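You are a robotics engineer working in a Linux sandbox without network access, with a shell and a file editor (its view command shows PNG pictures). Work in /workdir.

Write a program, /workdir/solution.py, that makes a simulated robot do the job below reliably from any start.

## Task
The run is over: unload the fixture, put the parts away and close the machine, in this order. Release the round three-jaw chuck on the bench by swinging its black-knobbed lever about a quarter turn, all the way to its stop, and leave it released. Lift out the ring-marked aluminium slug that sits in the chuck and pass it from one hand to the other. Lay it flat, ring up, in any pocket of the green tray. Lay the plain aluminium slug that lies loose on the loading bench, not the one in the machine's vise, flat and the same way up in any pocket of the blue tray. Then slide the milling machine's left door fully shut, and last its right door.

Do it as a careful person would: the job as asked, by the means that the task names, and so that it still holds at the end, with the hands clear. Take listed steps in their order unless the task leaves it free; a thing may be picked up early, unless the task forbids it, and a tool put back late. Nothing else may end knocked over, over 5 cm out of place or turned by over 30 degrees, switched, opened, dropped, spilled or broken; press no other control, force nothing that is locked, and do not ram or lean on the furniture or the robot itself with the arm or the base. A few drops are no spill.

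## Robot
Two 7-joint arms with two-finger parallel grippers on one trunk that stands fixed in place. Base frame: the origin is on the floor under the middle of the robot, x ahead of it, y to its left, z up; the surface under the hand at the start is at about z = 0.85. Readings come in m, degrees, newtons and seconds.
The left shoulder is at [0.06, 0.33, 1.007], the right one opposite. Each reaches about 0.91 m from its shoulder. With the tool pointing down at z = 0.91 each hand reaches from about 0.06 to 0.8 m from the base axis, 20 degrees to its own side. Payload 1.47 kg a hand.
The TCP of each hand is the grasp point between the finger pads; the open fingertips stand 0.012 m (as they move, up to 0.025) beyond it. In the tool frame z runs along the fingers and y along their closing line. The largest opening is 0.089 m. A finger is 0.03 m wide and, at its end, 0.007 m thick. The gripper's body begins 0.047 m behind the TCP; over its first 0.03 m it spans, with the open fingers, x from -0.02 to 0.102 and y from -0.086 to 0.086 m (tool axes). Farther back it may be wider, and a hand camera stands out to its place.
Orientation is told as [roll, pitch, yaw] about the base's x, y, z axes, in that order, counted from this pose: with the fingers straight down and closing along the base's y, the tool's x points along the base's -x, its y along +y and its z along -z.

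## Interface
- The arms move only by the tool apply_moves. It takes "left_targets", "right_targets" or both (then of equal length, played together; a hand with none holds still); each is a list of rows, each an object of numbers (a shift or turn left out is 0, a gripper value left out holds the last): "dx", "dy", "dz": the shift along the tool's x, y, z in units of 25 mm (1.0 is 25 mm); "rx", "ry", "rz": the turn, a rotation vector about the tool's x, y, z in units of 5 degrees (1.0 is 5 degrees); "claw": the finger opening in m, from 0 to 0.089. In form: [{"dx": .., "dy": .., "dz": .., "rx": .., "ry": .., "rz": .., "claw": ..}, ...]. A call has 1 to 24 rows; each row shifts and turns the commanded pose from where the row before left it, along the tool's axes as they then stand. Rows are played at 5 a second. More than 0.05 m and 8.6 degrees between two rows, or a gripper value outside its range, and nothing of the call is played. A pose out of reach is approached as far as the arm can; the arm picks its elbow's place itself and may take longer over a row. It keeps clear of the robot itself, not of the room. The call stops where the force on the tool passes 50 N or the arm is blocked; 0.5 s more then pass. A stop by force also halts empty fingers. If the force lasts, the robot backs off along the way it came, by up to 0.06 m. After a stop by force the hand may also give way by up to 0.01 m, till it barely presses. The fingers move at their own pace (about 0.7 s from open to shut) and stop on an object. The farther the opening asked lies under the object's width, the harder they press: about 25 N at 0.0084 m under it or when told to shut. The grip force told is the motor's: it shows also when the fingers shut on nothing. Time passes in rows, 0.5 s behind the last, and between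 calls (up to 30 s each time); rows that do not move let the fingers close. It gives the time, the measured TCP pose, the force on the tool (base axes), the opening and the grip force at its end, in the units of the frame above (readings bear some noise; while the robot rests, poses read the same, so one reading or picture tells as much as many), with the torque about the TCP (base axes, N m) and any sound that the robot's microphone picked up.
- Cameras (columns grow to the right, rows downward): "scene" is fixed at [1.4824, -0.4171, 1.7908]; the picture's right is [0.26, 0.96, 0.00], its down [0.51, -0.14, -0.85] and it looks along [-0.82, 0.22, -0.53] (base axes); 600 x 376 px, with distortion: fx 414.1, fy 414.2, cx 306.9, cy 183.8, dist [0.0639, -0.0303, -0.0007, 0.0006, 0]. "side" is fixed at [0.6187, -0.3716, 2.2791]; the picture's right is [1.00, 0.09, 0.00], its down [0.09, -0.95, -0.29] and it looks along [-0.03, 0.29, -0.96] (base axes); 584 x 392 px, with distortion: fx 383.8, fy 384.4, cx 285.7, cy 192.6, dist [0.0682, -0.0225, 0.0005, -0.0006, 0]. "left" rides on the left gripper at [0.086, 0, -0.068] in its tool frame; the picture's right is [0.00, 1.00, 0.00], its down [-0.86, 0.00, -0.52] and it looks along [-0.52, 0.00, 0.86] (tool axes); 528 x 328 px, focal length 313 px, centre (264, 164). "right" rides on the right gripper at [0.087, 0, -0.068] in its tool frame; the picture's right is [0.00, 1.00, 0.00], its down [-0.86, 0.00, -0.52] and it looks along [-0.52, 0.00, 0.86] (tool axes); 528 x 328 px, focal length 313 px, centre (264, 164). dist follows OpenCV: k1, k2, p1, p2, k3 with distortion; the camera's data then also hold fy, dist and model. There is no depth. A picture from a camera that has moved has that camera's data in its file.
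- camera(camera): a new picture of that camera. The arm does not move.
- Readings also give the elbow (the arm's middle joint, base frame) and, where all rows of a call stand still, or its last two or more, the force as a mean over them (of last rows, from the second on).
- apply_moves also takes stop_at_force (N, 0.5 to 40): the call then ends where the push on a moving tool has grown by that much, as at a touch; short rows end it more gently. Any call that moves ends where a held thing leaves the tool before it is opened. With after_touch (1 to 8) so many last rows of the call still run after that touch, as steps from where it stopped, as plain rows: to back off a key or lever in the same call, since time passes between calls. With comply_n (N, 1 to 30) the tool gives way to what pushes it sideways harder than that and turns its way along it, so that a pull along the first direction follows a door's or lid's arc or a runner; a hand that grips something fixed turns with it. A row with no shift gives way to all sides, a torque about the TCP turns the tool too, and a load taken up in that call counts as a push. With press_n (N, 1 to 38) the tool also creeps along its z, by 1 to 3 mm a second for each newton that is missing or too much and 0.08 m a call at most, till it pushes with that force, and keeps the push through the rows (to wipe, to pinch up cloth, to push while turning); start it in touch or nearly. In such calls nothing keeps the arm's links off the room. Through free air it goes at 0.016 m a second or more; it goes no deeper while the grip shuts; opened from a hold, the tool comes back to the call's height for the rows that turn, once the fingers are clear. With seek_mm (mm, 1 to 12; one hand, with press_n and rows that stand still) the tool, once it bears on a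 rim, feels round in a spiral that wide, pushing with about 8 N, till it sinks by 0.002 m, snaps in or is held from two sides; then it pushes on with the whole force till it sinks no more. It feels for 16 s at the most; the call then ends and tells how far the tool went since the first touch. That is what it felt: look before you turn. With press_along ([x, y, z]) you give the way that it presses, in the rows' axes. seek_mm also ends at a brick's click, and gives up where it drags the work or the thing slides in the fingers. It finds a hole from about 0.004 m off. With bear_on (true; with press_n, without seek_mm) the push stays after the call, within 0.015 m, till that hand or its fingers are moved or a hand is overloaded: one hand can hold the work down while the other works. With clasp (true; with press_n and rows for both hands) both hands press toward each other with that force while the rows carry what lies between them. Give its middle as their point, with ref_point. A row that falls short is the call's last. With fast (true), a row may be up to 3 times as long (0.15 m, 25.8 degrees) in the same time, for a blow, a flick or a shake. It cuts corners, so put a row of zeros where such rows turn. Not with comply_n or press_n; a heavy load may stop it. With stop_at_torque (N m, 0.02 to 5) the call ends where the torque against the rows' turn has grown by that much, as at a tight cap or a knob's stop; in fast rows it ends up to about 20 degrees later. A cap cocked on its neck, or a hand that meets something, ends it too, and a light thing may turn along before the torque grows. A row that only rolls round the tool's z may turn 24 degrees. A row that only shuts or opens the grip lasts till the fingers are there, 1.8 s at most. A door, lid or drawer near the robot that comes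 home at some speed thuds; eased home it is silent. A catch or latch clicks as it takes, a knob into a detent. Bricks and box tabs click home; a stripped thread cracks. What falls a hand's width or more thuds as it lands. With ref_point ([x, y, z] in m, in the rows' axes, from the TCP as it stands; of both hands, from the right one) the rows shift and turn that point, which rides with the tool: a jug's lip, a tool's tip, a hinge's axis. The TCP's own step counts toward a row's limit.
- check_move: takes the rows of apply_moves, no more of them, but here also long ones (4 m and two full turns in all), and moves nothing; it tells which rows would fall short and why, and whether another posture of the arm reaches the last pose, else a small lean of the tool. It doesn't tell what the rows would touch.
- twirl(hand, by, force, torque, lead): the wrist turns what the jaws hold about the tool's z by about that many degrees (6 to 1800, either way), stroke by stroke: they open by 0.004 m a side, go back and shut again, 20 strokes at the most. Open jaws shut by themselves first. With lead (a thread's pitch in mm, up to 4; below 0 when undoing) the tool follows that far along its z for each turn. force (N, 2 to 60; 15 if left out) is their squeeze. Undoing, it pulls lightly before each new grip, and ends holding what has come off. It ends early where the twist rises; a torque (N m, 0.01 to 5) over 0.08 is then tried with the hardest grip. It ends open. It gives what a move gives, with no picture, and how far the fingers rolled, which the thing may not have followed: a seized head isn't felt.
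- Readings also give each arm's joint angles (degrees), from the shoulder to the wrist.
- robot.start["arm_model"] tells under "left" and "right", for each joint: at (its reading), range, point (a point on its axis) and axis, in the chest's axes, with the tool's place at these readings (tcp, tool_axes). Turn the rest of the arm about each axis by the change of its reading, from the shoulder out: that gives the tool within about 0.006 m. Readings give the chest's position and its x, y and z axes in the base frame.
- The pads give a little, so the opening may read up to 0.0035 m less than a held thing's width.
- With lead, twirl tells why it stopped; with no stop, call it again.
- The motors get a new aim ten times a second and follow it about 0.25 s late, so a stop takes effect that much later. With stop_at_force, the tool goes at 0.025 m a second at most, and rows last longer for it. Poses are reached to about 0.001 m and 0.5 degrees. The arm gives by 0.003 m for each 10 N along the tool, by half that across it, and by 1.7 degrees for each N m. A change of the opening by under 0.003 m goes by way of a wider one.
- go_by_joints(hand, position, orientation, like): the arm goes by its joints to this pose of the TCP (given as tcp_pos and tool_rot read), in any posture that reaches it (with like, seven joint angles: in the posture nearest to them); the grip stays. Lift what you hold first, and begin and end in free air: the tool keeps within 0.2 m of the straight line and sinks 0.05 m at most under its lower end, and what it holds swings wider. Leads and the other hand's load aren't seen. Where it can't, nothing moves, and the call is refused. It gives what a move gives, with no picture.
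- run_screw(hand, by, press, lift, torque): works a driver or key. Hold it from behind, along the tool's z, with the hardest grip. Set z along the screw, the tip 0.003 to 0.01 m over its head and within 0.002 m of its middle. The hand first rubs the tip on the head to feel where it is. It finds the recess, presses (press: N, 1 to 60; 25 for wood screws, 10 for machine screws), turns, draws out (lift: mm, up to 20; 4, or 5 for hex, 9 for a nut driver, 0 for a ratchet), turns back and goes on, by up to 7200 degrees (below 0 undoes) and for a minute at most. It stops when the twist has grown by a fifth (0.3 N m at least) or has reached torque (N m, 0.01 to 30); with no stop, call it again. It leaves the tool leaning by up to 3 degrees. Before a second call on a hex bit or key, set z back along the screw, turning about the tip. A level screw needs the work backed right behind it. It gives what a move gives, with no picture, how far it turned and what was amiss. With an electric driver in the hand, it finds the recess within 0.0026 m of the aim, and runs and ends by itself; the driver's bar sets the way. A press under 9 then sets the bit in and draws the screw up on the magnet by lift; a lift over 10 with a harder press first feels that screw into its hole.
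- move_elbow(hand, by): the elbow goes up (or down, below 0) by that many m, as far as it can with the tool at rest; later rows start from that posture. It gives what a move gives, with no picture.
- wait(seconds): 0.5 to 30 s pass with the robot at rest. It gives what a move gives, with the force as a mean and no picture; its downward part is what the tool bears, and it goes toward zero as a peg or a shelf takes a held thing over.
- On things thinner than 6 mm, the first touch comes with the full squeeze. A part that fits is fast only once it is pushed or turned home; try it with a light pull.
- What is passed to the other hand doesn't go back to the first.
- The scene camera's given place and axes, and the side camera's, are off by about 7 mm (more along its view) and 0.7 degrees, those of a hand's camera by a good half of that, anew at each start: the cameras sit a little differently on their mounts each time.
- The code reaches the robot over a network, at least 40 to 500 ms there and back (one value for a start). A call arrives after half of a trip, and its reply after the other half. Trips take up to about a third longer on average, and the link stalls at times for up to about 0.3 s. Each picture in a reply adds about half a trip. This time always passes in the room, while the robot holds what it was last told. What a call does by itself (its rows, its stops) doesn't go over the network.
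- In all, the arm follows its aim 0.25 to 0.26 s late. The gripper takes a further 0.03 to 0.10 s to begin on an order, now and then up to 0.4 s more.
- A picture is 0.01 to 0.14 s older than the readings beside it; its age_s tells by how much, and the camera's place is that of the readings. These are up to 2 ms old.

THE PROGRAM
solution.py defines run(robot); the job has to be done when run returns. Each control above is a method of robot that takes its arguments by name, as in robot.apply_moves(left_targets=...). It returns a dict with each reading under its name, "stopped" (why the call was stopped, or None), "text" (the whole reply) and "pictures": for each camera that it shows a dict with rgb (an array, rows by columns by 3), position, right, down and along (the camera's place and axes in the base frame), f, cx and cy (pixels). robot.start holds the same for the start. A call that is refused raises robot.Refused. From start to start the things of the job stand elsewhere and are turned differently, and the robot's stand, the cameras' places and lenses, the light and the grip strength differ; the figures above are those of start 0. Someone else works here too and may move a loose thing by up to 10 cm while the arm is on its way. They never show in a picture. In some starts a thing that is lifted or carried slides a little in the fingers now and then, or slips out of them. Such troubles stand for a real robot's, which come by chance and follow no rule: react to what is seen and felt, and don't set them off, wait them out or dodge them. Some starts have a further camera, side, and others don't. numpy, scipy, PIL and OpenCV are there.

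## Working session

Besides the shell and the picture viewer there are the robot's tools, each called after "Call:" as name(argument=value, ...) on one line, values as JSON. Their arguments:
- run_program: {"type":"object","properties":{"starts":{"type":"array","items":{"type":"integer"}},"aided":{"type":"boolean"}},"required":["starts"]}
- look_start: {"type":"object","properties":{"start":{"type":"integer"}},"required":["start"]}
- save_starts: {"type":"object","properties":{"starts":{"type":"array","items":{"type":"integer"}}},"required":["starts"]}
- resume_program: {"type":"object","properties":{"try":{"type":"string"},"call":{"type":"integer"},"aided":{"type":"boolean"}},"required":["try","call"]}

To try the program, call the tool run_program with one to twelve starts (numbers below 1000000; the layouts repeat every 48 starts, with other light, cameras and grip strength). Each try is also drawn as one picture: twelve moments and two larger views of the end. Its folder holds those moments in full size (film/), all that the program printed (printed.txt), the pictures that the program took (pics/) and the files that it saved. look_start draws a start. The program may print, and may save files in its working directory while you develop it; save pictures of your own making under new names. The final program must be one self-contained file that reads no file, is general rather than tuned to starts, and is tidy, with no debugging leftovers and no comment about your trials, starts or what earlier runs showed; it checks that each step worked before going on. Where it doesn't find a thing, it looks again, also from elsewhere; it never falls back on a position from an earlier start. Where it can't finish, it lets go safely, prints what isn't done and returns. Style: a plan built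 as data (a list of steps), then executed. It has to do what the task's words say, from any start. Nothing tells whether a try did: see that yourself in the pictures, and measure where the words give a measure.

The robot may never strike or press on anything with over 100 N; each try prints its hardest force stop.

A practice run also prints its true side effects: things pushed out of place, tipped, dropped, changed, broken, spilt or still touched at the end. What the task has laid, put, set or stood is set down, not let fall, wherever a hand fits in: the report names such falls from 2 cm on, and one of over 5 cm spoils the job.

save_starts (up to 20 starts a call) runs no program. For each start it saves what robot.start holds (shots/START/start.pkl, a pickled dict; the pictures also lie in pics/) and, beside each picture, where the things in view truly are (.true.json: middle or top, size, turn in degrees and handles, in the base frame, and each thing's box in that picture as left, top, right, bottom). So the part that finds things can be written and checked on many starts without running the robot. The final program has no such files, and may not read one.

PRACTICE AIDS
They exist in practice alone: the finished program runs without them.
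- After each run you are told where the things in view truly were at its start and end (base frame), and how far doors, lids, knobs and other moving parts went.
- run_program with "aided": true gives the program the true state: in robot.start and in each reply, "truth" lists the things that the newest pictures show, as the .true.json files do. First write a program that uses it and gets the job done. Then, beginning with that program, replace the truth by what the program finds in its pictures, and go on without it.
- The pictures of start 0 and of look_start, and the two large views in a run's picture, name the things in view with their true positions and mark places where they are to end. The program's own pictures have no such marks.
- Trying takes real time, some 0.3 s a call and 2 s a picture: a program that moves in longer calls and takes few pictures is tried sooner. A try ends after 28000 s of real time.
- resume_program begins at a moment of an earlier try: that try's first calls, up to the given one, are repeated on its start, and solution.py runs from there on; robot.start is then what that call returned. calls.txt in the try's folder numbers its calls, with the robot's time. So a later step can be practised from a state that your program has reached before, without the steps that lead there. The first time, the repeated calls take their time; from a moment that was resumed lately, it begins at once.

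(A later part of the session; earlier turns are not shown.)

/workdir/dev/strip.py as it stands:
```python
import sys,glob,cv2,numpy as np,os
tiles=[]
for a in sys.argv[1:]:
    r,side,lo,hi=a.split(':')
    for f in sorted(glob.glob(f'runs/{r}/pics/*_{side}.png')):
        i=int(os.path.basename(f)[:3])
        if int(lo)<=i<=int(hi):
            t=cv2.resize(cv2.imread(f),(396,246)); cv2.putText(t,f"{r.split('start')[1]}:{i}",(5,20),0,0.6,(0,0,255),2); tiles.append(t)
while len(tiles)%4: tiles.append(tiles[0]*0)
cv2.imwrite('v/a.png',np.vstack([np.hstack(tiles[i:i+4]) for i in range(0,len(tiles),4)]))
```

View /workdir/v/a.png

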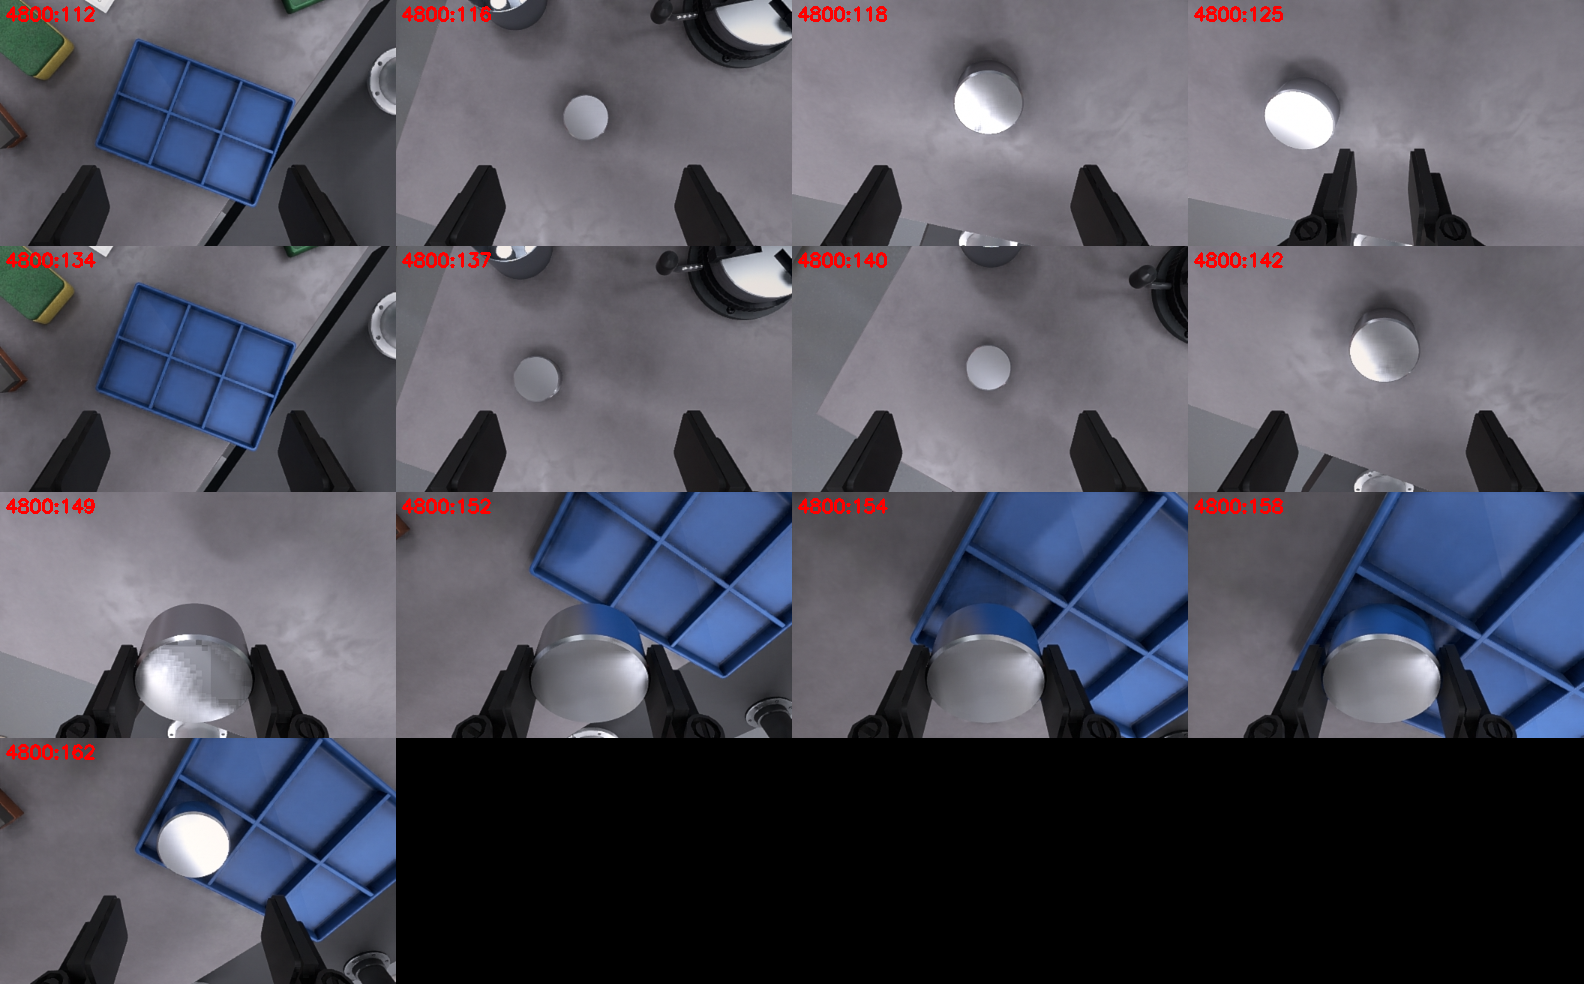

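View /workdir/v/b.png

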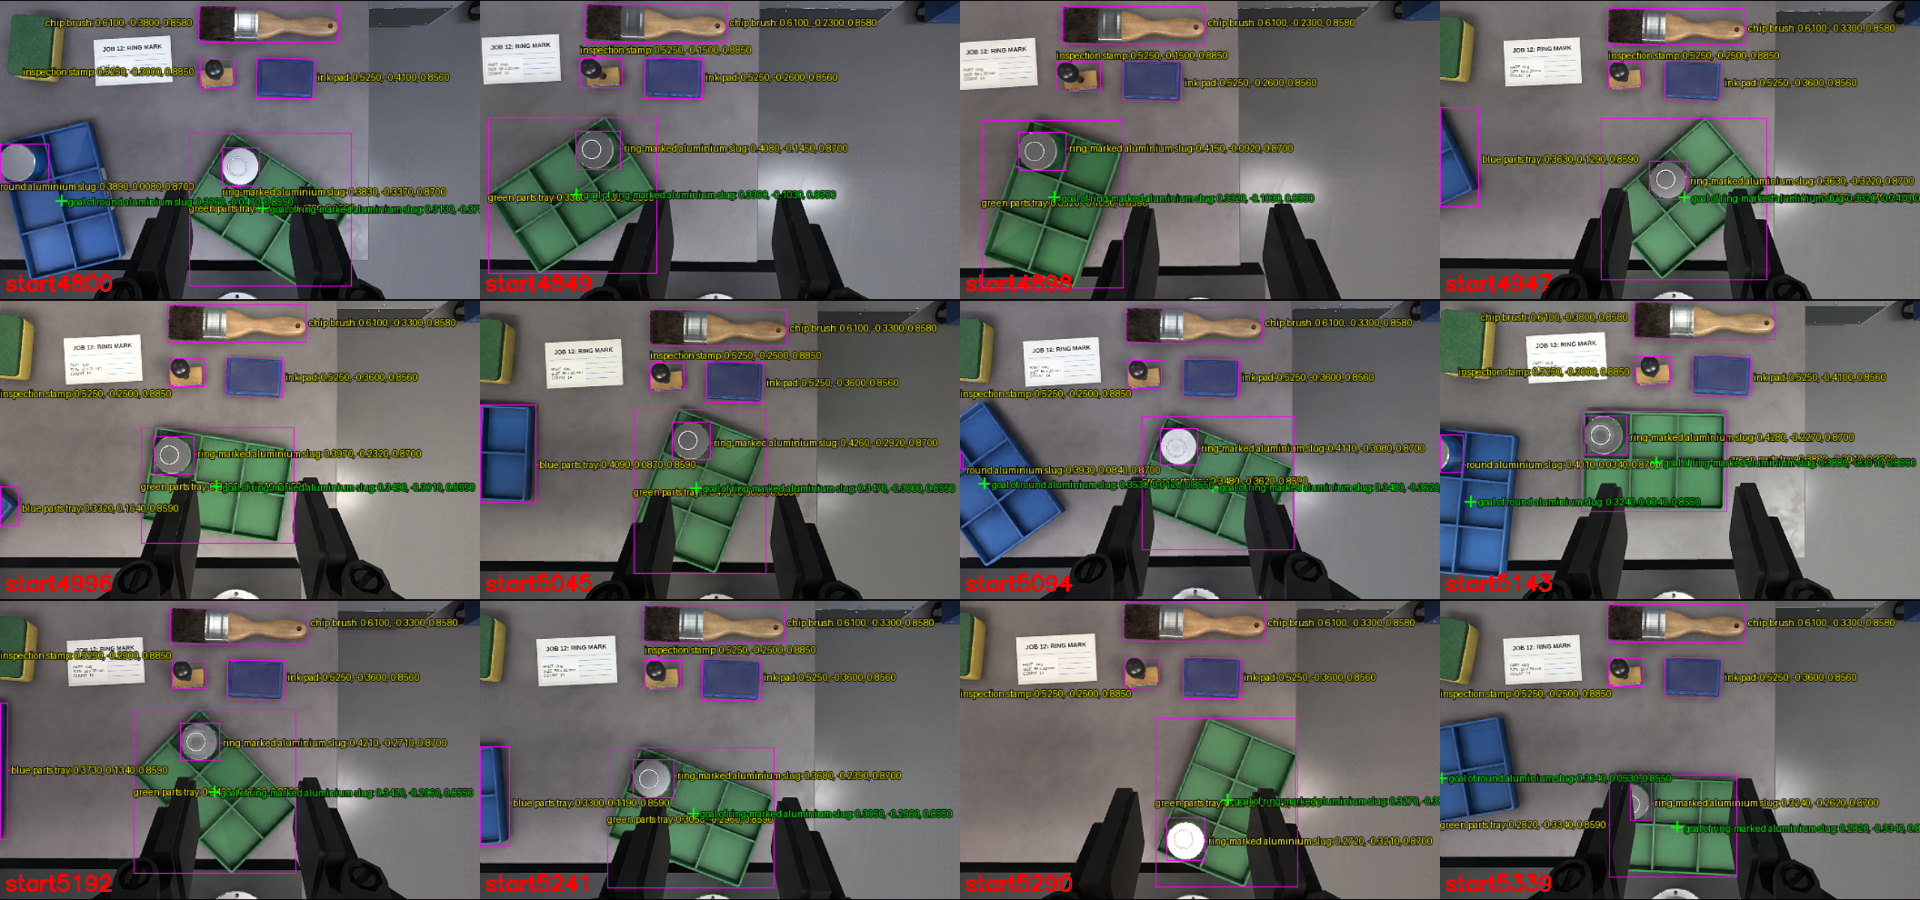

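```bash
cd /workdir && for r in 5143 5192 5290 5339; do echo $r; ls runs/024_start$r/pics | grep png | sed 's/.png//;s/_left/l/;s/_right/r/' | tr '\n' ' '; echo; done; python dev/strip.py 024_start5143:left:108:140 024_start5192:left:108:140
```

```text
5143
000l 000r 000_scene 000_side 001l 002r 004l 007r 010l 012l 024l 032l 034l 037l 045l 055l 077r 080r 082r 089r 093r 095r 098r 103r 109l 111l 114l 122l 124l 126l 133l 137l 139l 142l 146l 151l 153l 155l 159l 161l 163l 171r 173r 175r 179r 181r 183r 
5192
000l 000r 000_scene 000_side 001l 002r 004l 007r 010l 012l 024l 032l 034l 037l 045l 053l 074r 078r 080r 087r 092r 094r 097r 102r 108l 110l 113l 121l 123l 126l 133l 135l 137l 141l 145l 150l 152l 154l 157l 159l 162l 170r 172r 174r 177r 179r 182r 
5290
000l 000r 000_scene 000_side 001l 002r 005l 008r 011l 013l 026l 034l 036l 039l 047l 055l 075r 077r 080r 092r 094r 097r 099r 106r 110r 112r 115r 120r 126l 128l 130l 137l 139l 142l 145l 150l 154l 156l 159l 162l 164l 166l 174r 176r 179r 182r 184r 186r 
5339
000l 000r 000_scene 000_side 001l 002r 004l 007r 010l 012l 024l 032l 034l 037l 045l 057l 059l 061l 064l 071l 080l 100r 103r 106r 113r 118r 120r 123r 128r 133l 136l 138l 145l 148l 150l 154l 158l 163l 165l 167l 170l 173l 175l 183r 185r 187r 191r 193r 195r 
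```

View /workdir/v/a.png

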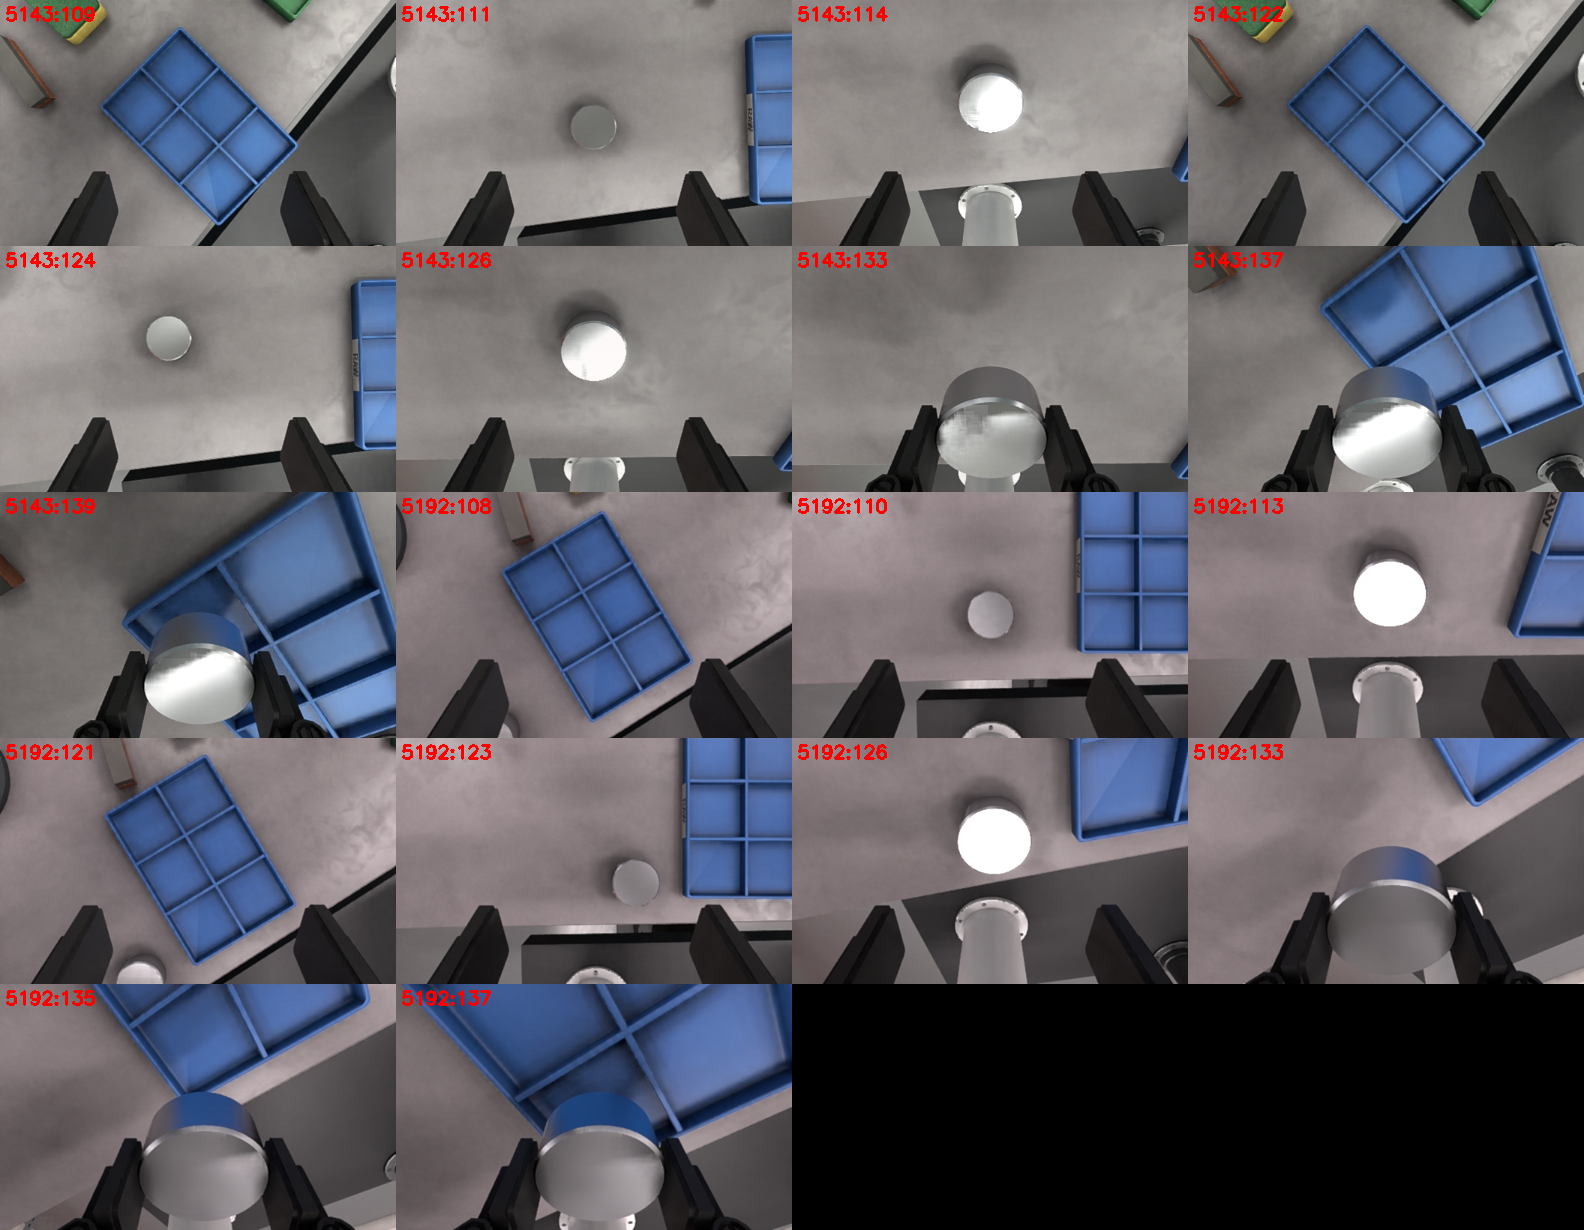

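```bash
cd /workdir && python dev/strip.py 024_start5290:right:120:120 024_start5339:right:128:128 024_start5339:left:45:64 022_start87:left:44:63
```

```text
(no output)
```

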